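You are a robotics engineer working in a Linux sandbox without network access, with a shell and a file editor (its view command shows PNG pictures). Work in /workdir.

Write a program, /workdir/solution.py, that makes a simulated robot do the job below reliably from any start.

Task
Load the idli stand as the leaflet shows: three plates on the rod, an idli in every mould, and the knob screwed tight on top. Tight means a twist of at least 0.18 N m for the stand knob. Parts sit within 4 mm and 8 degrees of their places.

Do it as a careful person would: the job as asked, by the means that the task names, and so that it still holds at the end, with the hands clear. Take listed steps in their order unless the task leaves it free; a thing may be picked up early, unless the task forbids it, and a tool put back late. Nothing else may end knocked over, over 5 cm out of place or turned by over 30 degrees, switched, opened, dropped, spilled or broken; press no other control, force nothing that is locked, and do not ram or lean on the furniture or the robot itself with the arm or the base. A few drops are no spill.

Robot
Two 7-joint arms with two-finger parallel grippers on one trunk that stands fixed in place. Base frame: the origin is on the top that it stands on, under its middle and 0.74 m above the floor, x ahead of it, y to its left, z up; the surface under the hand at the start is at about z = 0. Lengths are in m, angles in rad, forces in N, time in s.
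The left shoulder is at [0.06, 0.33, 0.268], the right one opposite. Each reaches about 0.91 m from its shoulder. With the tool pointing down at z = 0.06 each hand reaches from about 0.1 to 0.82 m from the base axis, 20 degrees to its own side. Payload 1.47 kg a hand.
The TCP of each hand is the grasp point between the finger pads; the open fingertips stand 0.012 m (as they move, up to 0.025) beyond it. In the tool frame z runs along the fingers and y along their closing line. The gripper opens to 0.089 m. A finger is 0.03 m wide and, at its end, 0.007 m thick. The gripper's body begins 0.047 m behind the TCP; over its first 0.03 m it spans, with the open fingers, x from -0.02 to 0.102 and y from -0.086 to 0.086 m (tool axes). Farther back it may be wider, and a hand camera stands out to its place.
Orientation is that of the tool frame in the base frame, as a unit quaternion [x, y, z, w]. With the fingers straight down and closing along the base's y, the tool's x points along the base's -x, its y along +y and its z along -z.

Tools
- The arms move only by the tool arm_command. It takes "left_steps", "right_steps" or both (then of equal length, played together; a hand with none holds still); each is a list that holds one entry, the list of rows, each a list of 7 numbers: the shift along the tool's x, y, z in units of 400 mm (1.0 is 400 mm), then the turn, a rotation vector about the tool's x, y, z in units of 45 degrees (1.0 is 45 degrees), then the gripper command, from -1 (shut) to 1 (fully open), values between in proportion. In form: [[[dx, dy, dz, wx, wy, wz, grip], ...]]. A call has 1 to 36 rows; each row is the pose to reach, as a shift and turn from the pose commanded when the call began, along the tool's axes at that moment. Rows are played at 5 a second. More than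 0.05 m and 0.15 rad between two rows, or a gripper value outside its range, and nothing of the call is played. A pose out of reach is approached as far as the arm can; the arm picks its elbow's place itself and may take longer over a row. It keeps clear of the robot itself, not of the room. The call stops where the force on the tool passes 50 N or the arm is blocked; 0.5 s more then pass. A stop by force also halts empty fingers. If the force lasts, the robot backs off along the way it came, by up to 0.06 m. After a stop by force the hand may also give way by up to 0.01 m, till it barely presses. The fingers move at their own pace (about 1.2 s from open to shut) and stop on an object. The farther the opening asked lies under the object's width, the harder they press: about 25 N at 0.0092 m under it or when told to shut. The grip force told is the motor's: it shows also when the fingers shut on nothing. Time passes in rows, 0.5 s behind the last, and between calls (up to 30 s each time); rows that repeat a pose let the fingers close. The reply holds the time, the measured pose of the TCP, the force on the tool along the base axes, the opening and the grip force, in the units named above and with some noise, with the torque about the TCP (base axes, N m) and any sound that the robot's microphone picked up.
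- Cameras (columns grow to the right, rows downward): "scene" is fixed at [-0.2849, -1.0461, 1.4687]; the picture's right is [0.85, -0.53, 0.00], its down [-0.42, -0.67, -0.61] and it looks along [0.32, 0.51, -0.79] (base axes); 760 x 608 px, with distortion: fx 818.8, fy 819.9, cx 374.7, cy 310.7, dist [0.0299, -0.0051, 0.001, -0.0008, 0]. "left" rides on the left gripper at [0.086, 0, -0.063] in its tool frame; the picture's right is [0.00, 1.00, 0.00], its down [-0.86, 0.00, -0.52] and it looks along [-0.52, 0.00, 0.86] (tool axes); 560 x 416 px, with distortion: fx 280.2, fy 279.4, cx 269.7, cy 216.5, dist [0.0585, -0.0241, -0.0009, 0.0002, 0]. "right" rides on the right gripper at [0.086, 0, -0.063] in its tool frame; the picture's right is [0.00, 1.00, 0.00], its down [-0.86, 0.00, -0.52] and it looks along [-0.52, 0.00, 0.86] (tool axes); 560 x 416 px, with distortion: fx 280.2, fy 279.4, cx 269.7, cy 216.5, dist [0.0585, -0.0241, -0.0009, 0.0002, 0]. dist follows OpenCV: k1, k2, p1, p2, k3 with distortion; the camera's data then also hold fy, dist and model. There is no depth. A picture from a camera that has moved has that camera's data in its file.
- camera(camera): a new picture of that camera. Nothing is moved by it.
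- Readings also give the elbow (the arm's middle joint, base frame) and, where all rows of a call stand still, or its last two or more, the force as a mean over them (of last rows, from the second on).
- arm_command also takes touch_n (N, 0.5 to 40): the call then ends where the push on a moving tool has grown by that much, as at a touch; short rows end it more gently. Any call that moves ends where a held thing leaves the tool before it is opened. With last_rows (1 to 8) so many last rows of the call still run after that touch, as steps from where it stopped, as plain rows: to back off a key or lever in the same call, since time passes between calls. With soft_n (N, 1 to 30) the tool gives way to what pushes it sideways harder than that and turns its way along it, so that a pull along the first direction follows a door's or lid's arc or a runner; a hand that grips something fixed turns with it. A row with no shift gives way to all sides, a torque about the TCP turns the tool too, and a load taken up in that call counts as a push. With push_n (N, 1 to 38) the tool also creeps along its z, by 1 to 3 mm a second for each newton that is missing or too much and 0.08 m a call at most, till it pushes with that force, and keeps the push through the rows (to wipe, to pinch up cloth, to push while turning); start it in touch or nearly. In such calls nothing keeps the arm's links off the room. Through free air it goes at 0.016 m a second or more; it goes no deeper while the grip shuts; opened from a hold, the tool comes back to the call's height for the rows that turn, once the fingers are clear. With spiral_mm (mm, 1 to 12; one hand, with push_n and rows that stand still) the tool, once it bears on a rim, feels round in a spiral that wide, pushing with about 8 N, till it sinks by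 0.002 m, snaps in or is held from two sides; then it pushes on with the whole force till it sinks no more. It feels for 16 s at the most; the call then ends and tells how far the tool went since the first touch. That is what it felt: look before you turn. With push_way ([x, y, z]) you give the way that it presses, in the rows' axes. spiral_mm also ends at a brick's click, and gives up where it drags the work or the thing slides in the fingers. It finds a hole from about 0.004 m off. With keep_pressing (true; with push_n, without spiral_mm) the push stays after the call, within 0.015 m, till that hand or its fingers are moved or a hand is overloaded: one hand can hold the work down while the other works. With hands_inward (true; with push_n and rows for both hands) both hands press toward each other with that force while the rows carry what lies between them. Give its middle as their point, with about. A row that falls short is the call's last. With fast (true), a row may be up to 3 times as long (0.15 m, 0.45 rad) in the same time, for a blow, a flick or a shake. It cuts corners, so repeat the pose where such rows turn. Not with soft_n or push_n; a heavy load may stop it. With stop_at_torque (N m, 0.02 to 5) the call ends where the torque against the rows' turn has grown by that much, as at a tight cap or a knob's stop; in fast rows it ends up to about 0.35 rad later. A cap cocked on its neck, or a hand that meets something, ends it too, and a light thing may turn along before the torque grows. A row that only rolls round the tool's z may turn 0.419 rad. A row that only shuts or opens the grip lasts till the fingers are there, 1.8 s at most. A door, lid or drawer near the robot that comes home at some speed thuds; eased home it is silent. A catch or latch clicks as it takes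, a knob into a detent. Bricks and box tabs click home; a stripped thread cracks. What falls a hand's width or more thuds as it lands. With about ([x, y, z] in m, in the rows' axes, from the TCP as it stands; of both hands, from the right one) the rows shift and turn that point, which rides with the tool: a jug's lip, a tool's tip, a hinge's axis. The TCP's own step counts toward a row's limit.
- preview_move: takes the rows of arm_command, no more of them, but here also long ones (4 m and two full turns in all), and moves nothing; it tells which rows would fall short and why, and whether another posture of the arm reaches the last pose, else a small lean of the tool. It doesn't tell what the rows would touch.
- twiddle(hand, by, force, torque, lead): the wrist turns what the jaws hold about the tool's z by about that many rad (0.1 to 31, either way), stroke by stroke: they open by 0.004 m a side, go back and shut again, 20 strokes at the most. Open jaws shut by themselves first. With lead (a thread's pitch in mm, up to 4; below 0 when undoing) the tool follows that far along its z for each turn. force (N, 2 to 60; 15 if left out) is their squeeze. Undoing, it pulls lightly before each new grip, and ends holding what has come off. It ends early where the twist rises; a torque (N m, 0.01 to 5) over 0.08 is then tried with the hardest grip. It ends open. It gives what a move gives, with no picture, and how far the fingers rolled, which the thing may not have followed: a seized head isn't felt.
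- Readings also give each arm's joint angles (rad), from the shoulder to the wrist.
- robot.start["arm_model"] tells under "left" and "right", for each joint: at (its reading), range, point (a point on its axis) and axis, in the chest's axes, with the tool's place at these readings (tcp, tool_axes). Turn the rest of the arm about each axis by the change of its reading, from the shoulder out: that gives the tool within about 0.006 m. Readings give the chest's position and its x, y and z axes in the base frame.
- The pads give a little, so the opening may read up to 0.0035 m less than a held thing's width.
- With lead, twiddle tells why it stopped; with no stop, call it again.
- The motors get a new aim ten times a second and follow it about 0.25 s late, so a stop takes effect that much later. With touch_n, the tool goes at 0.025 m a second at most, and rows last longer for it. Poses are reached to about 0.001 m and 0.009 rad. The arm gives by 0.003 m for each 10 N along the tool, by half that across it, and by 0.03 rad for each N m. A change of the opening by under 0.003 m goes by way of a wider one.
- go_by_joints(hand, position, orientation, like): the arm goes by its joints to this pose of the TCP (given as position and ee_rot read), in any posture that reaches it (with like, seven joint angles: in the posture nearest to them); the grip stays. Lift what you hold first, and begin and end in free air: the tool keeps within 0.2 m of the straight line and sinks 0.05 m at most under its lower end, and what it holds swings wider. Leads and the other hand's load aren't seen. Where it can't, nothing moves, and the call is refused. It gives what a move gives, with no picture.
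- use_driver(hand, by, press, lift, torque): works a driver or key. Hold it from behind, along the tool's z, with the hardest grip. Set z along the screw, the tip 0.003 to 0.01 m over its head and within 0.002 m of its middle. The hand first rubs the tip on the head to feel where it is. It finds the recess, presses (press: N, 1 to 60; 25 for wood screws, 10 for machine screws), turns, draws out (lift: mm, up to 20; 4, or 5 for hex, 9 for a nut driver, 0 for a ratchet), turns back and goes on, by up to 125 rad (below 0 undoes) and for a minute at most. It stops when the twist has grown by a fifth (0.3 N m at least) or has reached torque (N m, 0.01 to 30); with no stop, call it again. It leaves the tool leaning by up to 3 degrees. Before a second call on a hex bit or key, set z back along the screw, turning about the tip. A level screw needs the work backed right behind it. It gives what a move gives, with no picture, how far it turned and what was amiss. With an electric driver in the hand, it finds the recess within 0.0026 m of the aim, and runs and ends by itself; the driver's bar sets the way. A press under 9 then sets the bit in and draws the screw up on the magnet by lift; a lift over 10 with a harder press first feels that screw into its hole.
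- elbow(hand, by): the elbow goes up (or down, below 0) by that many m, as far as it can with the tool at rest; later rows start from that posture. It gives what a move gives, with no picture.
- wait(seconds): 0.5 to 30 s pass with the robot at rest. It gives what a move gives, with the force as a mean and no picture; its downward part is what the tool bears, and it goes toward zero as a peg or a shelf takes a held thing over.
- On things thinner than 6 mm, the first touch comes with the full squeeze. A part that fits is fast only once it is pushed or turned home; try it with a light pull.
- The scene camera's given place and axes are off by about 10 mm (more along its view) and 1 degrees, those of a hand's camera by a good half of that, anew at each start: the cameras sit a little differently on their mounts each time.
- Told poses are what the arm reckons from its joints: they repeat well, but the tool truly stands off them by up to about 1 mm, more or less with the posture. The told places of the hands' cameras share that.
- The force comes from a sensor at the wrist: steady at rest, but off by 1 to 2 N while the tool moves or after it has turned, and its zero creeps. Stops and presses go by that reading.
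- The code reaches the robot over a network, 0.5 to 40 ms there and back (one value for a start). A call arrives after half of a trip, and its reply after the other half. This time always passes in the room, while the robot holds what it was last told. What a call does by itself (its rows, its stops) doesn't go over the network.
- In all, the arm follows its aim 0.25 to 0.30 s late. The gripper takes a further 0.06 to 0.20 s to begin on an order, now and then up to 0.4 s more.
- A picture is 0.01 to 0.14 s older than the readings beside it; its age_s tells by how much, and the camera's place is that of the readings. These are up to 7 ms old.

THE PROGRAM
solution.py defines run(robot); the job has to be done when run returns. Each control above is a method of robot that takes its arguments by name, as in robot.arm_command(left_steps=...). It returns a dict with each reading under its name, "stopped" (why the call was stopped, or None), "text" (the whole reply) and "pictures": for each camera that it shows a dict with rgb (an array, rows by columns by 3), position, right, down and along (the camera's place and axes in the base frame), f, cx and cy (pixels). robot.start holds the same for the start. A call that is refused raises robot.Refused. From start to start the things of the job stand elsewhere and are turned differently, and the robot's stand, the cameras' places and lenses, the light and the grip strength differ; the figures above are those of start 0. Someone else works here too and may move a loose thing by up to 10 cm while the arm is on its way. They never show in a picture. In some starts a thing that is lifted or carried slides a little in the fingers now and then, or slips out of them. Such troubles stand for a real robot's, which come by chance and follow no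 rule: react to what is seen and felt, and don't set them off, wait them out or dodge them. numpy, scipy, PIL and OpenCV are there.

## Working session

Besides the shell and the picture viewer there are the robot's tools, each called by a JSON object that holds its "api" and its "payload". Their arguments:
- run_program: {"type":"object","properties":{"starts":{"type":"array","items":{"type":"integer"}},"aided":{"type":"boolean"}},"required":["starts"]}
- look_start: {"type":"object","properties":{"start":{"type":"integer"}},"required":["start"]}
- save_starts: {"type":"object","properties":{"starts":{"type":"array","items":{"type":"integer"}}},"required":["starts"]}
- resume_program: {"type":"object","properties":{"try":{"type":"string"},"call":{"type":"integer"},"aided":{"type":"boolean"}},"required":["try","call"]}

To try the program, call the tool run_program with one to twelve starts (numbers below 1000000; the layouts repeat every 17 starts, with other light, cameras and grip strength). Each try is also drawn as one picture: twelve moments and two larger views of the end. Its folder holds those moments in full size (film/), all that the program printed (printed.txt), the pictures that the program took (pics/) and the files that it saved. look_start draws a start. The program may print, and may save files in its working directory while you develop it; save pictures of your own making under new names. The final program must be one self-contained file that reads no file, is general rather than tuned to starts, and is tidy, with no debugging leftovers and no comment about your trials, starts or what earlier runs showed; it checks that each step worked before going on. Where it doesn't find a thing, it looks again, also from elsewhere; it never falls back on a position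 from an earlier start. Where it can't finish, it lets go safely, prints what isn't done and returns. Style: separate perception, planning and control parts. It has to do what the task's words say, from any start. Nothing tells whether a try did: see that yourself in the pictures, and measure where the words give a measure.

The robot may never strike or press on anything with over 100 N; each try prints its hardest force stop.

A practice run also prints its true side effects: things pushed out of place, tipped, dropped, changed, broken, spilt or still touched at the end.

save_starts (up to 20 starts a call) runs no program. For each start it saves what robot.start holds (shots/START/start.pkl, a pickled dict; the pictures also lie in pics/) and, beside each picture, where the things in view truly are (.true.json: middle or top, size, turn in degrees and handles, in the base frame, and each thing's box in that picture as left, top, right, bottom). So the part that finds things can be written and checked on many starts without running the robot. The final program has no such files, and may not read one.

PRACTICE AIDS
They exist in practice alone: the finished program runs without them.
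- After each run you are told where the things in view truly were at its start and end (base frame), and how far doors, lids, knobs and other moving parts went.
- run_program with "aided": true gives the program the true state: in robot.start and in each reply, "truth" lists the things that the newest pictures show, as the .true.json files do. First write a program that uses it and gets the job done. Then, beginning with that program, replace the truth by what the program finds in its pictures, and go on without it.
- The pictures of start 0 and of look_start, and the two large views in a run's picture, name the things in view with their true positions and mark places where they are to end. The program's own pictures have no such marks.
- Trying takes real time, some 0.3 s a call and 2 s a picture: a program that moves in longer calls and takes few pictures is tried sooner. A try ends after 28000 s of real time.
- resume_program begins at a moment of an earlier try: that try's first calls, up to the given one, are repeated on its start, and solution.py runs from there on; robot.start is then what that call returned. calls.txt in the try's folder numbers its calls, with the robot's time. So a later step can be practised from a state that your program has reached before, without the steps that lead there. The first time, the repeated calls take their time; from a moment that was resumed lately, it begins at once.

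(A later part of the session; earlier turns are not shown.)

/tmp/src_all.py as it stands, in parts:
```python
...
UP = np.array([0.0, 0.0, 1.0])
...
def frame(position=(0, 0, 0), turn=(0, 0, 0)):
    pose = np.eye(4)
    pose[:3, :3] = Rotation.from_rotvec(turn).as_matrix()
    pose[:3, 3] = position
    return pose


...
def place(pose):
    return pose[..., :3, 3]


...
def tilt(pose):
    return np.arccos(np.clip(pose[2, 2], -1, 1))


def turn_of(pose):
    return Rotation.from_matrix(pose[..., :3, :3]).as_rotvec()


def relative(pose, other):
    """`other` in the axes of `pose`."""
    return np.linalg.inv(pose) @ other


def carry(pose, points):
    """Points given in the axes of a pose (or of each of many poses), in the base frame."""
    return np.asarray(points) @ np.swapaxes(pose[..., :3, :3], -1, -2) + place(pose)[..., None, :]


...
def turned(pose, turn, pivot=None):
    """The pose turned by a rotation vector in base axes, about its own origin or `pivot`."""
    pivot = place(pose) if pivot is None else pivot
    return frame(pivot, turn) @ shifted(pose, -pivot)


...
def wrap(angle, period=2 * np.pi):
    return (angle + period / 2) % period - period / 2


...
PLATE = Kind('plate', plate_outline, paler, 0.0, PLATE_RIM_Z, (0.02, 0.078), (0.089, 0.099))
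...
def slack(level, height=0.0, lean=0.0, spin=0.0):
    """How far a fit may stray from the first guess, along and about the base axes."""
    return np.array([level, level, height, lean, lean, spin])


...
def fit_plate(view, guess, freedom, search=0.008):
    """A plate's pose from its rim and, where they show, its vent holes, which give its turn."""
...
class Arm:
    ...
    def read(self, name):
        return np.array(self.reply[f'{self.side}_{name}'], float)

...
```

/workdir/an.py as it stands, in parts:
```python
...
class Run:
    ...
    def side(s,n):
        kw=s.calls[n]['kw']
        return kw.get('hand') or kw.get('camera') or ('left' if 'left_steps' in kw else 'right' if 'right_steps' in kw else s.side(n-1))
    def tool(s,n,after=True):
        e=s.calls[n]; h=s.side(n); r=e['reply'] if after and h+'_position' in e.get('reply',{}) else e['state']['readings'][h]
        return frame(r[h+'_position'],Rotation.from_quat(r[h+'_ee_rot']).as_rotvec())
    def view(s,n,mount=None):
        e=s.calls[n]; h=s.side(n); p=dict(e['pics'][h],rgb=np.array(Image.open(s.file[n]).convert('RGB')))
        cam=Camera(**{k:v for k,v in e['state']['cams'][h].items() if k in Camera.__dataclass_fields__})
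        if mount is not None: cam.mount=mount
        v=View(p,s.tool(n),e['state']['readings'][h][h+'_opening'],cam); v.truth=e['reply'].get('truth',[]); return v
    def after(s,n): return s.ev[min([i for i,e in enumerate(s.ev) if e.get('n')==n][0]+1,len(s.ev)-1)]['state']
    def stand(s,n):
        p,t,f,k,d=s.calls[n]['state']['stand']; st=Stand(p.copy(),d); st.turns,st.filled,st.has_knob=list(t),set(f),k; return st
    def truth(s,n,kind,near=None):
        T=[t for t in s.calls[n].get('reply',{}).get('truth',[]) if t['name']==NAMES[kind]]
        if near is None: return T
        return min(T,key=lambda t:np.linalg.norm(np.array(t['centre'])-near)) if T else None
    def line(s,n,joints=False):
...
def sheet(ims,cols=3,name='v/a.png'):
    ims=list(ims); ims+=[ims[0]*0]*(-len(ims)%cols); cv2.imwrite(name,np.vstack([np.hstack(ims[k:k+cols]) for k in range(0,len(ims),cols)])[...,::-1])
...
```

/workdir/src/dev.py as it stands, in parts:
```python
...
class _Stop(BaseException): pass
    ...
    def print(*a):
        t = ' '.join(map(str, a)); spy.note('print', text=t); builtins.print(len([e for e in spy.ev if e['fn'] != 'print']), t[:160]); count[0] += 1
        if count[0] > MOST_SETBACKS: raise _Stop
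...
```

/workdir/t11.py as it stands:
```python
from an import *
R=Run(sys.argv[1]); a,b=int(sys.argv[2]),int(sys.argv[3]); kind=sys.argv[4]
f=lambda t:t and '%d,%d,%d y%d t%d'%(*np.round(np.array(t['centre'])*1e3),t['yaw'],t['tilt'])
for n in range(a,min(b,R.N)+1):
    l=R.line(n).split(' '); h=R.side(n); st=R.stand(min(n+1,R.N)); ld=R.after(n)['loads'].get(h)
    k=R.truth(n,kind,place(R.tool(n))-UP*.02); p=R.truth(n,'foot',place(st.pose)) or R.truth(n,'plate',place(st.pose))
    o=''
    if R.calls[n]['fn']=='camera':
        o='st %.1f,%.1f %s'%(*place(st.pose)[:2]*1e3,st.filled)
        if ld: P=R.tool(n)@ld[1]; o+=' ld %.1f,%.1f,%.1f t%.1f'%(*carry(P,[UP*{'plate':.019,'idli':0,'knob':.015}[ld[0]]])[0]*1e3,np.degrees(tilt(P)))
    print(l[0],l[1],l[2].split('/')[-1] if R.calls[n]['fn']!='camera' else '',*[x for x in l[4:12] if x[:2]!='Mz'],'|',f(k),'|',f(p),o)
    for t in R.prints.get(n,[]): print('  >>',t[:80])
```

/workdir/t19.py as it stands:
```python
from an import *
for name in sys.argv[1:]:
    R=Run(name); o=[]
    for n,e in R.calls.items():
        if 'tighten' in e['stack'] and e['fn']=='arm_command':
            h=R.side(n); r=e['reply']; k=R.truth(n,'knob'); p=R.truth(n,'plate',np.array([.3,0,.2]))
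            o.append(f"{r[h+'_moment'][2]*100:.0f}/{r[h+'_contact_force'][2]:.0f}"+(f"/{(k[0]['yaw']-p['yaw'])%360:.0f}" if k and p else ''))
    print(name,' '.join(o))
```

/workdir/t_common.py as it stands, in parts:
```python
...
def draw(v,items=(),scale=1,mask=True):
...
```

```bash
cd /workdir && python3 t11.py 019_start126 224 270 plate | grep -v "settle\|rise_to" | cut -c1-150; python3 an.py 019_start130 500 511 j | cut -c1-210;  python3 an.py 019_start129 250 262 j | cut -c1-200
```

```text
225 R travel p255.5,-208.5,193.5 h-90/-26 o88.8 F-2,-0,-0 | 255,-259,77 y-45 t0 | 255,-259,72 y15 t0 
226 R  | 255,-259,77 y-45 t0 | 255,-259,72 y15 t0 st 255.5,-258.5 {0, 1, 2}
227 R travel p198.5,-104.5,118.3 h-60/-31 o40.0 F-4,0,-1 | 202,-112,19 y57 t0 | 255,-259,72 y15 t0 
228 R  | 202,-112,19 y57 t0 | 255,-259,72 y15 t0 st 255.4,-258.2 {0, 1, 2}
229 R travel p198.2,-105.6,118.1 h-60/-31 o40.0 F-4,0,-1 | 202,-112,19 y57 t0 | 255,-259,72 y15 t0 
230 R lower p198.7,-105.1,42.3 h-60/-31 o40.0 F0,0,0 | 202,-112,19 y57 t0 | 255,-259,72 y15 t0 
231 R set_fingers p198.7,-105.2,42.3 h-60/-31 o17.6 F-0,0,1 | 202,-112,19 y57 t0 | 255,-259,72 y15 t0 
233 R  | 201,-111,58 y48 t15 | 255,-259,72 y15 t0 st 255.4,-258.2 {0, 1, 2} ld 201.4,-111.1,58.1 t14.6
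234 R travel p199.0,-33.2,225.7 h-54/-45 o17.3 F0,-1,-1 | 206,-43,204 y54 t10 | 255,-259,72 y15 t0 
235 R  | 206,-43,204 y54 t10 | 255,-259,72 y15 t0 st 254.9,-256.7 {0, 1, 2} ld 198.5,-32.2,203.8 t3.9
236 R travel p254.4,-259.4,207.0 h-94/-42 o17.3 F2,-2,-0 | 253,-270,185 y14 t14 | 255,-259,72 y15 t0 
237 R  | 253,-270,185 y14 t14 | 255,-259,72 y15 t0 st 254.9,-256.7 {0, 1, 2} ld 259.3,-258.9,184.4 t4.8
241 R lower p248.4,-256.3,183.7 h-94/-44 o17.3 F-0,-0,0 STOP touch | 249,-268,162 y15 t12 | 255,-259,72 y15 t0 
243 R  | 249,-268,169 y15 t12 | 255,-259,72 y15 t0 st 254.9,-256.7 {0, 1, 2} ld 256.5,-257.7,168.6 t1.5
245 R lower p248.9,-255.0,183.6 h-94/-44 o17.3 F-0,-0,1 STOP touch | 250,-267,162 y14 t12 | 255,-259,72 y15 t0 
247 R  | 250,-267,168 y14 t12 | 255,-259,72 y15 t0 st 254.9,-256.7 {0, 1, 2} ld 257.4,-256.9,168.3 t1.0
249 R lower p247.2,-252.9,183.6 h-94/-44 o17.3 F-0,0,0 STOP touch | 249,-265,162 y14 t12 | 255,-259,72 y15 t0 
251 R  | 249,-265,168 y14 t13 | 255,-259,72 y15 t0 st 254.9,-256.7 {0, 1, 2} ld 256.8,-253.9,167.9 t0.1
254 R lower p244.3,-253.3,183.4 h-94/-44 o17.3 F0,-0,0 STOP touch | 246,-265,162 y14 t13 | 255,-259,72 y15 t0 
256 R  | 246,-265,168 y14 t13 | 255,-259,72 y15 t0 st 254.9,-256.7 {0, 1, 2} ld 254.0,-254.3,168.4 t0.3
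258 R lower p243.1,-256.1,182.9 h-93/-44 o17.3 F-0,-0,1 STOP touch | 245,-268,161 y15 t13 | 255,-259,72 y15 t0 
260 R  | 245,-267,168 y15 t13 | 255,-259,72 y15 t0 st 254.9,-256.7 {0, 1, 2} ld 252.9,-256.9,168.1 t0.2
262 R lower p243.2,-257.2,171.8 h-94/-44 o17.3 F-0,0,-1 STOP touch | 245,-269,150 y14 t13 | 256,-258,72 y15 t0 
264 R  | 245,-269,167 y14 t13 | 256,-258,72 y15 t0 st 254.9,-256.7 {0, 1, 2} ld 253.0,-258.7,167.5 t0.3
267 R lower p246.5,-257.7,182.9 h-94/-45 o17.3 F0,-0,0 STOP touch | 248,-270,161 y15 t12 | 256,-258,72 y15 t0 
269 R  | 248,-270,168 y15 t12 | 256,-258,72 y15 t0 st 254.9,-256.7 {0, 1, 2} ld 255.9,-259.0,168.4 t0.1
  >> plate 3: the plate does not find the rod
500 R holding_knob/nudge t814 p195.8,150.2,177.8 h81/-0 o31.9 F-1,-5,10 Mz0.01 q0.97,0.15,0.34,2.02,-0.07,0.97,-0.07
501 R screw/roll t815 p195.3,150.6,177.6 h69/-1 o31.9 F-2,-5,10 Mz0.04 q0.98,0.15,0.33,2.02,-0.07,0.97,0.14
502 R holding_knob/nudge t817 p195.4,150.7,177.6 h69/-1 o31.9 F-2,-3,3 Mz0.02 q0.98,0.15,0.33,2.02,-0.07,0.97,0.14
503 R holding_knob/set_fingers t818 p195.3,150.6,177.6 h69/-0 o43.7 F0,0,0 Mz0.01 q0.98,0.15,0.33,2.02,-0.07,0.97,0.14
504 R wind_back/roll t819 p196.7,150.1,176.7 h81/-1 o43.7 F-0,-0,0 Mz0.00 q0.96,0.15,0.35,2.02,-0.07,0.97,-0.07
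505 R holding_knob/set_fingers t820 p196.2,150.2,176.8 h81/-1 o31.7 F-2,0,0 Mz0.05 q0.96,0.15,0.35,2.02,-0.07,0.97,-0.07
506 R holding_knob/nudge t822 p196.0,150.4,176.5 h81/-1 o31.7 F-3,-5,10 Mz0.05 q0.96,0.15,0.35,2.02,-0.07,0.97,-0.07
507 R screw/roll t823 p195.7,151.0,176.7 h70/-1 o31.7 F-4,-2,9 Mz0.03 q0.98,0.15,0.34,2.02,-0.07,0.97,0.13
508 R holding_knob/nudge t824 p195.7,150.9,176.7 h70/-1 o31.7 F-2,2,2 Mz0.03 q0.98,0.15,0.34,2.02,-0.07,0.97,0.13
509 R holding_knob/set_fingers t825 p196.6,149.9,175.2 h70/-0 o43.7 F-0,0,0 Mz0.00 q0.97,0.15,0.34,2.02,-0.07,0.97,0.13
510 R wind_back/roll REFUSED row 1 steps farther than a row can; nothing moved
   >> tightening the knob: a move was refused (row 1 steps farther than a row can; nothing moved)
511 R empty_hand/rise_to t826 p196.4,150.2,216.1 h70/-0 o43.7 F0,0,-0 Mz-0.01 q0.97,0.11,0.34,1.96,-0.05,1.07,0.12
250 L feel_for_rod/lower t485 p347.6,-33.9,161.4 h-158/-31 o17.2 F0,-0,-2 Mz0.03 q2.82,-0.48,-2.01,1.99,0.07,1.14,-1.98
251 L seat_plate/lower t487 p347.8,-33.8,144.4 h-158/-31 o17.2 F-0,-0,-1 Mz0.00 q2.81,-0.55,-1.99,2.01,0.01,1.10,-1.95
252 L seat_plate/look_at_load PIC
253 L seat_plate/lower t489 p348.0,-33.9,138.6 h-158/-31 o17.2 F0,0,0 Mz0.01 q2.81,-0.56,-2.00,2.01,-0.00,1.09,-1.94 STOP touch
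254 L release/set_fingers t491 p348.0,-33.9,138.6 h-158/-31 o39.6 F0,0,-0 Mz0.01 q2.81,-0.56,-2.00,2.01,-0.00,1.09,-1.94
255 L seat_plate/rise_to t492 p348.3,-33.3,195.7 h-157/-31 o39.6 F0,0,0 Mz0.00 q2.73,-0.47,-1.90,1.95,0.06,1.22,-1.94
256 L inspect/travel t493 p389.2,-24.6,192.8 h-165/-26 o88.8 F-0,0,0 Mz0.02 q2.84,-0.57,-1.98,1.79,-0.11,1.32,-1.99
257 L travel/raise_elbow t494 p388.9,-25.2,192.8 h-165/-26 o88.8 F0,0,-0 Mz0.01 q3.00,-0.44,-2.20,1.79,0.04,1.32,-2.11
258 L seat_plate/inspect PIC
259 L fetch/travel t498 p350.6,-128.9,152.3 h-101/-1 o70.0 F-0,0,-0 Mz-0.01 q3.06,-1.03,-1.64,1.79,-1.04,1.39,-0.12
   >> idli 1 of plate 3: the left arm fell short of its pose
260 L empty_hand/rise_to t500 p350.0,-128.8,215.1 h-101/-1 o70.0 F0,0,0 Mz-0.01 q3.06,-0.95,-1.56,1.70,-0.95,1.49,-0.16
261 L survey/travel t504 p478.9,330.1,399.3 h0/-26 o88.8 F-0,-0,0 Mz0.01 q1.41,-1.03,-0.76,2.13,-0.96,1.49,0.73
262 L travel/raise_elbow t505 p479.6,330.8,399.5 h-0/-26 o88.8 F-0,0,0 Mz-0.03 q0.52,-0.59,-0.38,2.20,-0.31,1.06,0.24
```

```bash
cd /workdir && cat t14.py; cat > /tmp/a.py <<'E'
from an import *
R=Run('019_start130'); print(np.array(R.calls[510]['kw']['right_steps'][0])*[400,400,400,1,1,.785,1],np.array(R.calls[504]['kw']['right_steps'][0])*[400,400,400,1,1,.785,1])
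R=Run('019_start126'); ims=[]
for n in (233,235,237,243):
    v=R.view(n); hold=R.calls[n]['state']['loads']['right'][1]; guess=v.tool@hold; pads=carry(guess,[UP*.03])[0]
    print(n,'pads in tool',(carry(hold,[UP*.03])[0]*1e3).round(1),R.truth(n,'plate',place(v.tool)))
    for tip in np.linspace(-.57,.57,9):
        f=fit_plate(v,turned(guess,tip*v.tool[:3,1],pads),slack(.004,.004,.1)); h=relative(v.tool,f.pose)
        print('  %.2f iv %.2f m %.2f v%d'%(tip,f.in_view,f.match,len(f.vents[0])),(carry(f.pose,[UP*.019])[0]*1e3).round(0),np.degrees(tilt(f.pose)).round(1),(carry(h,[UP*.03])[0]*1e3).round(1),h[1,2].round(2))
    ims.append(draw(v,[(PLATE,v.tool@R.after(n)['loads']['right'][1])]))
sheet(ims,2)
E
python3 -c "import sys; sys.path.insert(0,'.'); exec(open('/tmp/a.py').read())"
```

```text
from an import *
for name in sys.argv[1:]:
    R=Run(name); o=[]
    for n in R.cams:
        h=R.side(n); ld=R.calls[n]['state']['loads'].get(h)
        if ld and ld[0]=='plate':
            v=R.view(n); g=v.tool@ld[1]; f=fit_plate(v,g,slack(0.004,0.004,0.1)); d=relative(g,f.pose); s=[x for x in R.calls[n]['stack'] if x in('thread_plate','feel_for_rod','seat_plate')][-1:]
            o.append(f"{n}{s[0][0] if s else ''}:{f.in_view:.1f}/{f.match:.2f}/v{len(f.vents[0])}/d{np.linalg.norm(place(d))*1e3:.1f}/a{np.degrees(np.linalg.norm(turn_of(d))):.0f}")
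    print(name,' '.join(o))
[[ 0.11 -0.88 -1.76  0.    0.   -0.2  -0.01]] [[-0.11  0.57  0.62  0.    0.   -0.21 -0.01]]
233 pads in tool [ 0.   0.1 14.4] {'name': 'idli plate', 'centre': [0.201, -0.111, 0.058], 'size': [0.166, 0.166, 0.038], 'yaw': 48.0, 'tilt': 15, 'foot_top_z': [0.013, 0.103]}
  -0.57 iv 0.65 m 0.08 v0 [ 199. -108.   61.] 31.0 [ 1.3  0.7 14.2] 0.05
  -0.43 iv 0.70 m 0.28 v0 [ 206. -120.   52.] 30.6 [ 8.8  0.  28.5] 0.01
  -0.28 iv 0.66 m 0.87 v11 [ 201. -111.   58.] 14.6 [ 1.3 -0.3 15.8] 0.0
  -0.14 iv 0.66 m 0.87 v11 [ 201. -111.   58.] 14.6 [ 1.3 -0.3 15.8] 0.0
  0.00 iv 0.62 m 0.58 v0 [ 197. -102.   57.] 0.9 [-10.1  -1.5  10.2] -0.01
  0.14 iv 0.67 m 0.08 v0 [ 200. -113.   58.] 6.2 [-1.   1.5 14.5] -0.05
  0.29 iv 0.67 m 0.11 v0 [ 201. -108.   54.] 16.5 [-8.3 -1.8 15.3] 0.01
  0.43 iv 0.73 m 0.07 v0 [ 203. -109.   52.] 25.9 [-9.3 -2.8 17.1] 0.03
  0.57 iv 0.79 m 0.08 v0 [ 206. -118.   57.] 34.8 [-0.6 -1.2 18.2] -0.0
235 pads in tool [ 1.3 -0.3 15.8] {'name': 'idli plate', 'centre': [0.206, -0.043, 0.204], 'size': [0.166, 0.166, 0.038], 'yaw': 54.0, 'tilt': 10, 'foot_top_z': [0.167, 0.242]}
  -0.57 iv 0.64 m 0.11 v0 [202. -37. 205.] 37.3 [ 0.  -0.1 16.5] 0.04
  -0.43 iv 0.68 m 0.15 v0 [209. -40. 201.] 22.2 [ 0.6 -4.2 20.9] -0.03
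  -0.28 iv 0.66 m 0.97 v10 [206. -43. 204.] 10.0 [ 2.2 -0.2 17.2] 0.0
  -0.14 iv 0.66 m 0.98 v10 [206. -43. 204.] 10.0 [ 2.2 -0.2 17.2] 0.0
  0.00 iv 0.61 m 0.81 v0 [199. -32. 204.] 3.9 [-9.  -0.   6.4] 0.02
  0.14 iv 0.65 m 0.26 v5 [205. -40. 202.] 4.2 [-1.6 -0.3 15.8] -0.0
  0.29 iv 0.69 m 0.06 v0 [208. -48. 208.] 19.4 [ 4.5  0.9 14.4] -0.02
  0.43 iv 0.69 m 0.05 v0 [210. -46. 206.] 24.5 [ 2.1 -0.9 15.3] -0.02
  0.57 iv 0.73 m 0.11 v0 [205. -46. 201.] 32.7 [-5.7  2.6 16.5] 0.02
237 pads in tool [-9.  -0.   6.4] {'name': 'idli plate', 'centre': [0.253, -0.27, 0.185], 'size': [0.166, 0.166, 0.038], 'yaw': 14.0, 'tilt': 14, 'foot_top_z': [0.142, 0.228]}
  -0.57 iv 0.58 m 0.11 v0 [ 255. -252.  189.] 33.0 [-6.8  0.3  6. ] 0.1
  -0.43 iv 0.60 m 0.07 v0 [ 256. -255.  189.] 19.0 [-5.6 -0.9  5.2] 0.05
  -0.28 iv 0.61 m 0.49 v0 [ 254. -260.  188.] 6.4 [-4.4 -0.1  7.2] 0.01
  -0.14 iv 0.66 m 0.76 v0 [ 247. -268.  186.] 14.9 [ 2.   7.4 15.8] 0.11
  0.00 iv 0.61 m 0.86 v0 [ 259. -259.  184.] 4.8 [-8.  -5.8  8.4] -0.07
  0.14 iv 0.61 m 0.86 v0 [ 259. -258.  184.] 4.3 [-8.7 -5.5  7.7] -0.06
  0.29 iv 0.59 m 0.39 v0 [ 253. -250.  183.] 14.1 [-17.8   2.2   1.9] 0.04
  0.43 iv 0.62 m 0.08 v0 [ 254. -255.  180.] 24.7 [-17.8  -0.5   6.9] -0.05
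  0.57 iv 0.67 m 0.09 v0 [ 250. -265.  182.] 32.1 [-10.6   3.3  11.5] -0.0
243 pads in tool [-8.  -5.8  8.4] {'name': 'idli plate', 'centre': [0.249, -0.268, 0.169], 'size': [0.166, 0.166, 0.038], 'yaw': 15.0, 'tilt': 12, 'foot_top_z': [0.125, 0.212]}
  -0.57 iv 0.61 m 0.10 v0 [ 254. -255.  177.] 29.8 [-0.  -5.1  5.8] -0.06
  -0.43 iv 0.61 m 0.12 v0 [ 254. -254.  174.] 25.7 [-3.4 -5.1  6.8] -0.1
  -0.28 iv 0.62 m 0.13 v0 [ 254. -257.  174.] 8.8 [-2.6 -5.4  5.7] -0.08
  -0.14 iv 0.60 m 0.76 v0 [ 260. -254.  171.] 5.9 [ -8.7 -12.2   4.6] -0.17
  0.00 iv 0.61 m 0.83 v0 [ 257. -258.  169.] 1.5 [-7.4 -7.6  8.8] -0.09
  0.14 iv 0.60 m 0.79 v0 [ 260. -254.  171.] 5.8 [ -9.3 -11.6   4. ] -0.16
  0.29 iv 0.59 m 0.42 v0 [ 259. -250.  167.] 12.2 [-16.   -9.7   3.1] -0.12
  0.43 iv 0.62 m 0.08 v0 [ 256. -257.  167.] 24.3 [-13.1  -6.8   7.5] -0.12
  0.57 iv 0.65 m 0.06 v0 [ 258. -257.  164.] 37.6 [-17.8  -8.6   8.7] -0.06
```

View /workdir/v/a.png

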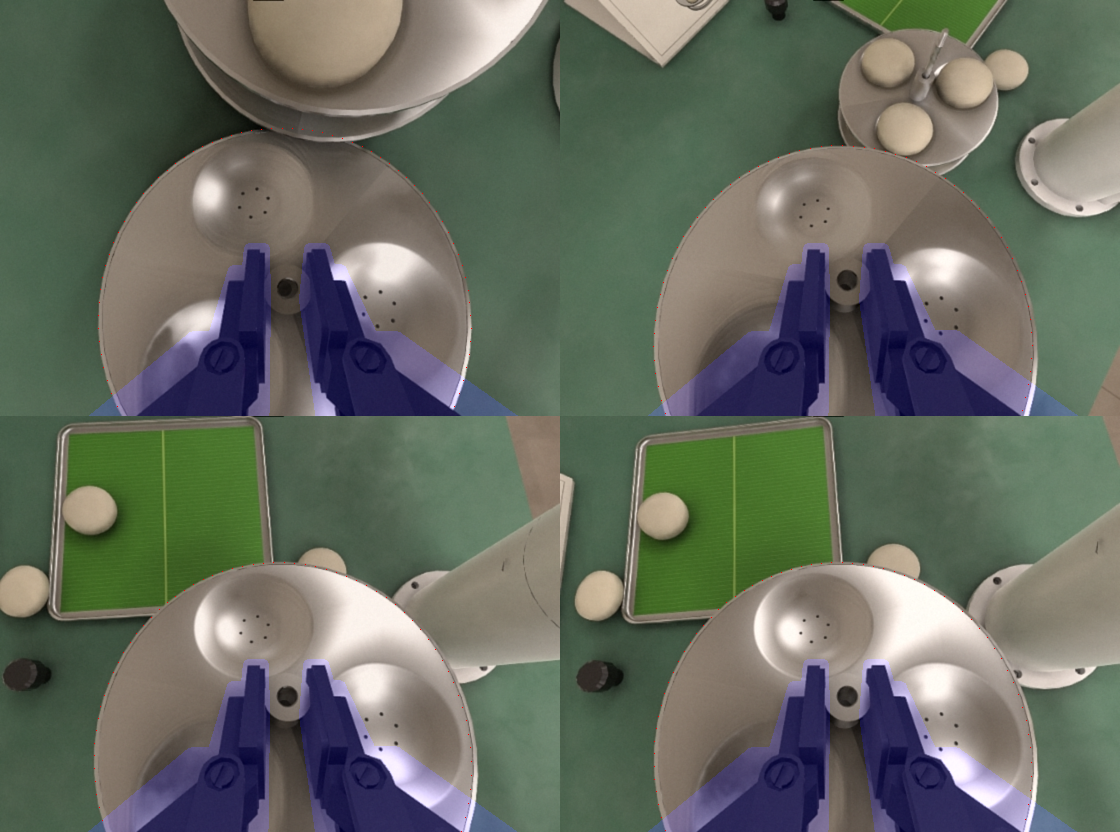

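```bash
cd /workdir && python3 t14.py $(ls runs | grep -E "^01[89]" | grep -v 116) | tr ' ' '\n' | awk -F'[:/]' '/start/{r=$0;next} {n++; v=substr($4,2)+0; if(v<9||$3<0.7) printf "%s %s; ", substr(r,10), $0} END{print "\n" n}'
```

```text
111 301t:0.6/0.15/v0/d8.8/a8; 111 328t:0.7/1.00/v6/d0.7/a0; 111 331t:0.7/0.81/v6/d0.3/a0; 111 333t:0.7/0.98/v6/d0.3/a0; 111 338s:0.7/1.00/v6/d0.1/a0; 115 174t:0.7/0.68/v12/d0.1/a0; 126 233t:0.6/0.58/v0/d11.2/a1; 126 235t:0.6/0.81/v0/d12.0/a4; 126 237t:0.6/0.86/v0/d3.5/a5; 126 243f:0.6/0.83/v0/d1.1/a2; 126 247f:0.6/0.83/v0/d0.5/a0; 126 251f:0.6/0.87/v0/d0.2/a0; 126 256f:0.6/0.85/v0/d0.1/a0; 126 260f:0.6/0.82/v0/d0.2/a0; 126 264f:0.6/0.82/v0/d0.2/a0; 126 269f:0.6/0.83/v0/d0.1/a0; 126 274:0.6/0.83/v0/d0.9/a2; 129 73t:0.7/0.69/v12/d0.1/a0; 
218
```

```bash
cd /workdir && cat > t21.py <<'E'
"""stand yaw through the knob phase"""
from an import *
for name in sys.argv[1:]:
    R=Run(name); o=[]; last=None
    for n,e in R.calls.items():
        if 'screw_knob' in e['stack'] and e['fn']!='camera' and 'reply' in e:
            st=R.stand(n); p=R.truth(n,'plate',place(st.pose)+UP*.115); k=R.truth(n,'knob',place(st.pose)+UP*.15); h=R.side(n)
            if not p: continue
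            tag=[s for s in e['stack'] if s in('screw','wind_back','nudge','set_fingers','tighten')]
            if last is not None and abs(wrap(p['yaw']-last,360))>=1 : o.append(f"{n}{''.join(t[:2] for t in tag)}:{wrap(p['yaw']-last,360):+.0f}(z{k['centre'][2]*1e3:.0f} F{e['reply'][h+'_contact_force'][2]:.0f} M{e['reply'][h+'_moment'][2]:.2f})" if k else '')
            last=p['yaw']
    print(name,'re' if any('straddle_knob' in e['stack'] for e in R.calls.values()) else '',' '.join(o))
E
python3 t21.py $(ls runs | grep -E "^019" | grep -v 116); python3 t19.py 019_start118 019_start129
```

```text
019_start117  367sc:-1(z154 F7 M0.03) 415sc:-1(z149 F0 M-0.05) 433tisc:-1(z149 F13 M0.33) 434tisc:-2(z149 F12 M0.35)
019_start118 re 312nu:-1(z154 F2 M-0.05) 315se:+1(z154 F1 M0.03) 317sc:-1(z153 F8 M-0.05) 323sc:-4(z153 F8 M-0.03) 329sc:-6(z152 F8 M-0.04) 341sc:-1(z151 F8 M-0.04) 347sc:-2(z150 F8 M-0.08) 353sc:-5(z149 F10 M-0.04) 360nu:+1(z149 F0 M-0.05) 361se:-1(z149 F-0 M-0.03) 373tisc:-1(z149 F13 M0.26) 375tisc:-1(z149 F13 M0.23) 377tisc:-1(z149 F13 M0.36)
019_start119 re 372se:-1(z154 F0 M-0.03) 373nu:+1(z154 F8 M-0.02) 374sc:-2(z154 F6 M0.02) 386sc:-1(z152 F9 M0.04) 402se:-1(z151 F1 M-0.02) 431tisc:-1(z149 F12 M0.18) 436tinu:-1(z149 F2 M-0.08)
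019_start122  468sc:-2(z149 F7 M0.06) 474sc:+1(z149 F1 M-0.09) 481tisc:-1(z149 F13 M0.12) 486tisc:-1(z149 F12 M0.25)
019_start126  441nu:-1(z151 F-1 M0.02) 464sc:-1(z149 F-0 M-0.11) 480tisc:-1(z149 F14 M0.31)
019_start129  377sc:-1(z153 F9 M0.02) 413sc:-1(z149 F10 M0.07) 421se:+1(z149 F0 M0.00) 426tisc:-1(z149 F13 M0.14) 430tisc:-1(z149 F13 M0.19) 436tisc:-2(z149 F10 M0.27) 437tisc:-2(z149 F10 M0.29) 438tisc:-3(z149 F8 M0.28) 439tisc:-2(z149 F9 M0.35) 440tisc:-2(z149 F9 M0.29) 441tinu:-1(z149 F3 M0.06)
019_start130 re 411sc:-1(z155 F10 M0.03) 542se:-1(z154 F0 M-0.01) 550sc:-2(z153 F9 M0.03) 551nu:+1(z153 F0 M0.02) 556sc:-1(z152 F10 M0.03) 562sc:+1(z151 F11 M-0.03) 563nu:-1(z151 F0 M-0.03) 580sc:-1(z149 F10 M0.01) 604tisc:-1(z149 F14 M0.37)
019_start118 -2/2/17 -1/15/17 14/17/14 15/17/11 16/16/7 17/16/4 19/14/1 23/14/357 26/14/354 26/13/352 30/12/349 23/13/347 30/12/344 36/13/342 1/3/342 -3/-0/342
019_start129 1/0/199 1/15/199 14/13/197 17/14/194 22/14/190 20/14/188 19/13/188 20/11/186 28/10/184 29/10/181 23/11/178 33/10/175 27/10/175 29/10/174 28/8/174 35/9/174 29/9/173 6/3/173 0/0/173
```

```bash
cd /workdir && python3 t11.py 019_start118 306 356 knob | cut -c1-120 | grep -v nudge
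```

```text
306 R raise_elbow p289.9,-0.8,174.9 h165/-0 o56.0 F-0,0,-0 | 289,-1,155 y-55 t0 | 289,-1,72 y-86 t0 
307 R roll p289.7,-0.7,174.9 h-169/-0 o56.0 F-0,0,0 | 289,-1,155 y-55 t0 | 289,-1,72 y-86 t0 
308 R  | 289,-1,155 y-55 t0 | 289,-1,72 y-86 t0 st 289.5,-0.4 {0, 1, 2}
309 R set_fingers p289.7,-0.9,174.9 h-169/-0 o31.6 F-0,-0,1 | 289,-1,155 y-55 t0 | 289,-1,72 y-86 t0 
311 R roll p290.4,1.1,173.7 h-79/0 o31.6 F-2,-1,6 | 290,1,154 y36 t0 | 290,1,72 y-86 t0 
313 R set_fingers p290.4,1.2,173.6 h-79/0 o44.5 F-1,-1,-2 | 290,1,154 y36 t0 | 290,1,72 y-86 t0 
314 R roll p289.7,-2.9,172.7 h-169/0 o44.5 F0,0,-0 | 290,1,154 y36 t0 | 290,1,72 y-86 t0 
315 R set_fingers p289.4,-1.4,173.5 h-169/0 o31.6 F-0,3,1 | 291,-1,154 y36 t0 | 291,-1,72 y-86 t0 
317 R roll p291.4,-2.6,172.7 h-79/-0 o31.6 F0,-3,8 | 291,-1,153 y126 t0 | 291,-1,72 y-87 t0 
319 R set_fingers p291.3,-2.6,172.6 h-79/-0 o43.9 F-0,-1,-1 | 291,-1,153 y126 t0 | 291,-1,72 y-87 t0 
320 R roll p287.6,-1.1,171.3 h-169/0 o43.9 F0,-0,-0 | 291,-1,153 y126 t0 | 291,-1,72 y-87 t0 
321 R set_fingers p287.7,-1.5,171.3 h-169/0 o31.6 F1,-2,0 | 291,-1,153 y126 t0 | 291,-1,72 y-87 t0 
323 R roll p287.8,-0.5,170.3 h-79/-0 o31.6 F-3,-4,8 | 287,3,153 y-144 t0 | 287,3,72 y-91 t0 
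325 R set_fingers p287.7,-0.4,169.2 h-79/-0 o43.9 F-1,-1,-1 | 287,3,153 y-144 t0 | 287,3,72 y-91 t0 
326 R roll p290.9,-1.1,172.8 h-168/-0 o43.9 F-0,0,-0 | 287,3,153 y-144 t0 | 287,3,72 y-91 t0 
327 R set_fingers p290.7,-0.4,173.4 h-169/0 o31.6 F1,2,-0 | 288,-1,153 y-144 t0 | 288,-1,72 y-91 t0 
329 R roll p293.5,0.5,172.4 h-79/0 o31.6 F4,1,8 | 294,-2,152 y-54 t0 | 294,-2,72 y-97 t0 
331 R set_fingers p290.2,-1.9,171.2 h-79/0 o44.5 F-1,-1,-1 | 292,-4,152 y-54 t0 | 292,-4,72 y-97 t0 
332 R roll p289.9,-0.1,171.4 h-169/0 o44.5 F0,0,-0 | 292,-4,152 y-54 t0 | 292,-4,72 y-97 t0 
333 R set_fingers p290.0,-1.2,171.8 h-169/0 o31.6 F-1,-3,1 | 291,-1,152 y-54 t0 | 291,-1,72 y-97 t0 
335 R roll p291.1,-0.9,170.7 h-79/-0 o31.6 F1,-5,7 | 291,1,151 y37 t0 | 291,1,72 y-97 t0 
337 R set_fingers p291.1,-1.0,170.6 h-79/-0 o43.9 F-0,-1,-1 | 291,1,151 y37 t0 | 291,1,72 y-97 t0 
338 R roll p289.0,-0.6,168.8 h-169/0 o43.9 F0,0,0 | 291,1,151 y37 t0 | 291,1,72 y-97 t0 
339 R set_fingers p289.0,-0.3,169.1 h-170/0 o31.6 F0,0,0 | 291,0,151 y36 t0 | 291,0,72 y-97 t0 
341 R roll p289.5,-0.5,168.3 h-79/-0 o31.6 F-2,-5,8 | 289,2,151 y127 t0 | 289,2,72 y-98 t0 
343 R set_fingers p288.3,-0.1,167.5 h-79/-0 o43.9 F-1,-2,-2 | 289,2,151 y127 t0 | 289,2,72 y-98 t0 
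344 R roll p290.6,-0.8,170.3 h-169/0 o43.9 F0,0,0 | 289,2,151 y127 t0 | 289,2,72 y-98 t0 
345 R set_fingers p290.4,0.2,171.1 h-169/0 o31.6 F-1,3,1 | 289,0,151 y127 t0 | 289,0,72 y-98 t0 
347 R roll p292.3,1.2,170.0 h-79/0 o31.6 F-0,0,8 | 292,0,150 y-144 t0 | 292,0,72 y-100 t0 
349 R set_fingers p292.0,0.4,169.9 h-79/0 o44.5 F-0,-1,-1 | 292,0,150 y-144 t0 | 292,0,72 y-100 t0 
350 R roll p287.9,-1.9,167.5 h-169/0 o44.5 F0,0,0 | 292,0,150 y-144 t0 | 292,0,72 y-100 t0 
351 R set_fingers p287.9,-1.5,167.7 h-169/0 o31.6 F0,2,1 | 292,-1,150 y-144 t0 | 292,-1,72 y-100 t0 
353 R roll p287.6,-1.6,166.8 h-79/-0 o31.6 F-5,-5,10 | 287,3,149 y-53 t0 | 287,3,72 y-106 t0 
355 R set_fingers p288.1,-1.9,166.4 h-79/-0 o43.9 F-0,-2,-2 | 287,3,149 y-53 t0 | 287,3,72 y-106 t0 
356 R roll p289.9,-1.1,169.1 h-169/-0 o43.9 F0,-0,-0 | 287,3,149 y-53 t0 | 287,3,72 y-106 t0 
```

```bash
cd /workdir && cat > t22.py <<'E'
"""chained commanded pose against measured pose"""
from an import *
def chain(R):
    aim={}; age={}; out=[]
    for n,e in R.calls.items():
        if e['fn']=='camera' or 'reply' not in e: continue
        h=R.side(n); T=R.tool(n)
        if e['fn']=='arm_command' and h in aim and not e['reply']['stopped']:
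            r=np.array(e['kw'][h+'_steps'][0][-1]); M=frame(r[:3]*.4,r[3:6]*np.pi/4); aim[h]=aim[h]@M; age[h]+=1
            out.append((n,age[h],(place(T)-place(aim[h]))*1e3,(place(T)-place(R.tool(n,False)@M))*1e3,np.degrees(turn_of(relative(aim[h],T))),np.degrees(turn_of(relative(R.tool(n,False)@M,T))),np.abs(r[:6]).max()>0))
        elif e['fn']=='elbow' and h in aim and KEEP: pass
        elif e['fn']=='go_by_joints': aim[h]=frame(e['kw']['position'],Rotation.from_quat(e['kw']['orientation']).as_rotvec()); age[h]=0
        else: aim[h]=T; age[h]=0
    return out
KEEP=False
if __name__=='__main__':
  if len(sys.argv)==4 and sys.argv[2].isdigit():
    R=Run(sys.argv[1])
    for n,a,d,m,w,w2,mv in chain(R):
        if int(sys.argv[2])<=n<=int(sys.argv[3]): print(n,R.line(n).split(' ')[2][-22:],a,d.round(1),m.round(1),w.round(1))
  else:
   for name in sys.argv[1:]:
    o=chain(Run(name)); rms=lambda v:np.sqrt(np.median(np.sum(np.square(v),1))).round(2) if len(v) else None
    print(name,[(lo,rms([x[2] for x in o if lo<=x[1]<hi])) for lo,hi in((1,2),(2,4),(4,8),(8,16),(16,99))],'from measured',rms([x[3] for x in o if x[6]]),'still',rms([x[3] for x in o if not x[6]]))
E
python3 t22.py $(ls runs | grep -E "^019" | grep -v 116) | sed 's/np.float64//g'; python3 t22.py 019_start118 300 340
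```

```text
019_start117 [(1, (0.17)), (2, (0.81)), (4, (1.43)), (8, (1.04)), (16, (1.71))] from measured 0.84 still 0.16
019_start118 [(1, (0.28)), (2, (0.81)), (4, (1.1)), (8, (1.22)), (16, (1.75))] from measured 0.81 still 0.2
019_start119 [(1, (0.44)), (2, (0.67)), (4, (1.09)), (8, (1.24)), (16, (1.97))] from measured 0.8 still 0.21
019_start122 [(1, (0.46)), (2, (0.69)), (4, (1.22)), (8, (1.55)), (16, (1.15))] from measured 0.79 still 0.17
019_start126 [(1, (0.62)), (2, (0.67)), (4, (0.94)), (8, (1.05)), (16, (1.16))] from measured 0.7 still 0.14
019_start129 [(1, (0.57)), (2, (0.72)), (4, (1.13)), (8, (1.41)), (16, (1.63))] from measured 0.87 still 0.14
019_start130 [(1, (0.51)), (2, (0.78)), (4, (1.28)), (8, (1.22)), (16, (1.45))] from measured 0.81 still 0.37
300 inspect/travel 3 [-0.5 -0.3  0.9] [0.5 0.4 0.6] [ 0.1 -0.2  0.1]
302 straddle_knob/travel 4 [-0.4 -0.3  0.8] [-0.  0.  0.] [-0.2 -0.1  0.3]
303 straddle_knob/settle 5 [-0.8 -0.1  0.5] [-0.4  0.2 -0.3] [ 0.1 -0.1 -0.1]
304 straddle_knob/settle 6 [-0.4 -0.1  0.3] [ 0.4  0.  -0.2] [-0.2  0.1  0.1]
305 straddle_knob/lower 7 [-0.4 -0.1  0.6] [ 0.1 -0.2  0.3] [-0.1  0.1 -0. ]
307 wind_back/roll 1 [-0.2  0.1  0.1] [-0.2  0.1  0.1] [ 0.1  0.1 -0.3]
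309 lding_knob/set_fingers 2 [-0.2 -0.1  0.1] [ 0.  -0.2  0. ] [ 0.1  0.1 -0.3]
310 holding_knob/nudge 3 [-0.2 -0.   4.6] [0.  0.1 4.5] [ 0.1  0.1 -0.3]
311 screw/roll 4 [0.5 1.9 4.1] [ 0.7  1.9 -0.5] [ 0.3  0.1 -0.5]
312 holding_knob/nudge 5 [0.5 1.9 1.5] [ 0.   0.  -2.6] [ 0.3  0.1 -0.5]
313 lding_knob/set_fingers 6 [0.5 2.  1.4] [ 0.   0.1 -0.1] [ 0.1  0.3 -0.5]
314 wind_back/roll 7 [ 0.3 -0.1  0. ] [-0.2 -2.1 -1.4] [ 0.1 -0.1 -0.2]
315 lding_knob/set_fingers 8 [0.  1.4 0.8] [-0.3  1.5  0.8] [-0.1 -0.2 -0.3]
316 holding_knob/nudge 9 [0.  1.5 5.3] [-0.   0.1  4.5] [-0.1 -0.2 -0.3]
317 screw/roll 10 [2.  0.1 5.3] [ 2.  -1.3 -0.1] [ 0.2  0.4 -0.1]
318 holding_knob/nudge 11 [1.9 0.2 2. ] [-0.1  0.  -3.3] [ 0.3  0.2 -0.1]
319 lding_knob/set_fingers 12 [1.9 0.2 1.9] [ 0.   0.  -0.1] [ 0.2  0.4 -0.1]
320 wind_back/roll 13 [-0.4 -0.1 -0.2] [-2.3 -0.3 -2. ] [ 0.2 -0.  -0.1]
321 lding_knob/set_fingers 14 [-0.3 -0.5 -0.2] [ 0.1 -0.4  0. ] [ 0.2 -0.  -0.1]
322 holding_knob/nudge 15 [-0.1  0.   4.3] [0.2 0.6 4.5] [ 0.2 -0.  -0.1]
323 screw/roll 16 [-0.2  0.4  4.1] [-0.1  0.4 -0.3] [ 0.1  0.5 -0.3]
324 holding_knob/nudge 17 [-0.2  0.5  0.7] [ 0.  -0.  -3.3] [ 0.2  0.4 -0.2]
325 lding_knob/set_fingers 18 [-0.3  0.6 -0.4] [-0.1  0.1 -1.1] [ 0.1  0.5 -0.2]
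326 wind_back/roll 19 [ 0.7  0.3 -0.1] [ 1.  -0.3  0.2] [ 0.4  0.1 -0.5]
327 lding_knob/set_fingers 20 [0.5 1.  0.5] [-0.2  0.7  0.6] [ 0.1 -0.  -0.2]
328 holding_knob/nudge 21 [0.5 1.1 5. ] [0.  0.1 4.5] [ 0.1 -0.  -0.2]
329 screw/roll 22 [3.3 1.9 4.7] [ 2.8  0.8 -0.3] [ 0.4  0.2 -0.1]
330 holding_knob/nudge 23 [1.3 0.1 1.1] [-2.  -1.8 -3.6] [ 0.3  0.2 -0.1]
331 lding_knob/set_fingers 24 [ 0.  -0.5  0. ] [-1.3 -0.6 -1.1] [ 0.3  0.2 -0.1]
332 wind_back/roll 25 [ 0.   0.2 -0.4] [-0.   0.7 -0.4] [ 0.  -0.  -0.4]
333 lding_knob/set_fingers 26 [ 0.1 -0.9 -0. ] [ 0.1 -1.1  0.4] [ 0.2 -0.  -0.3]
334 holding_knob/nudge 27 [0.5 0.2 4.2] [0.4 1.1 4.2] [ 0.3 -0.1 -0.3]
335 screw/roll 28 [ 1.2 -0.7  4.1] [ 0.7 -0.8 -0.1] [ 0.1  0.5 -0.3]
336 holding_knob/nudge 29 [ 1.2 -0.6  1.5] [ 0.  -0.  -2.6] [ 0.1  0.5 -0.3]
337 lding_knob/set_fingers 30 [ 1.2 -0.7  1.4] [ 0.  -0.1 -0.1] [ 0.1  0.5 -0.4]
338 wind_back/roll 31 [ 0.3 -0.5 -0.9] [-0.9  0.2 -2.3] [ 0.2 -0.  -0.4]
339 lding_knob/set_fingers 32 [ 0.3 -0.2 -0.6] [0.  0.3 0.3] [ 0.1 -0.   0.1]
340 holding_knob/nudge 33 [ 0.3 -0.2  3.9] [0.  0.1 4.5] [ 0.1 -0.   0.1]
```

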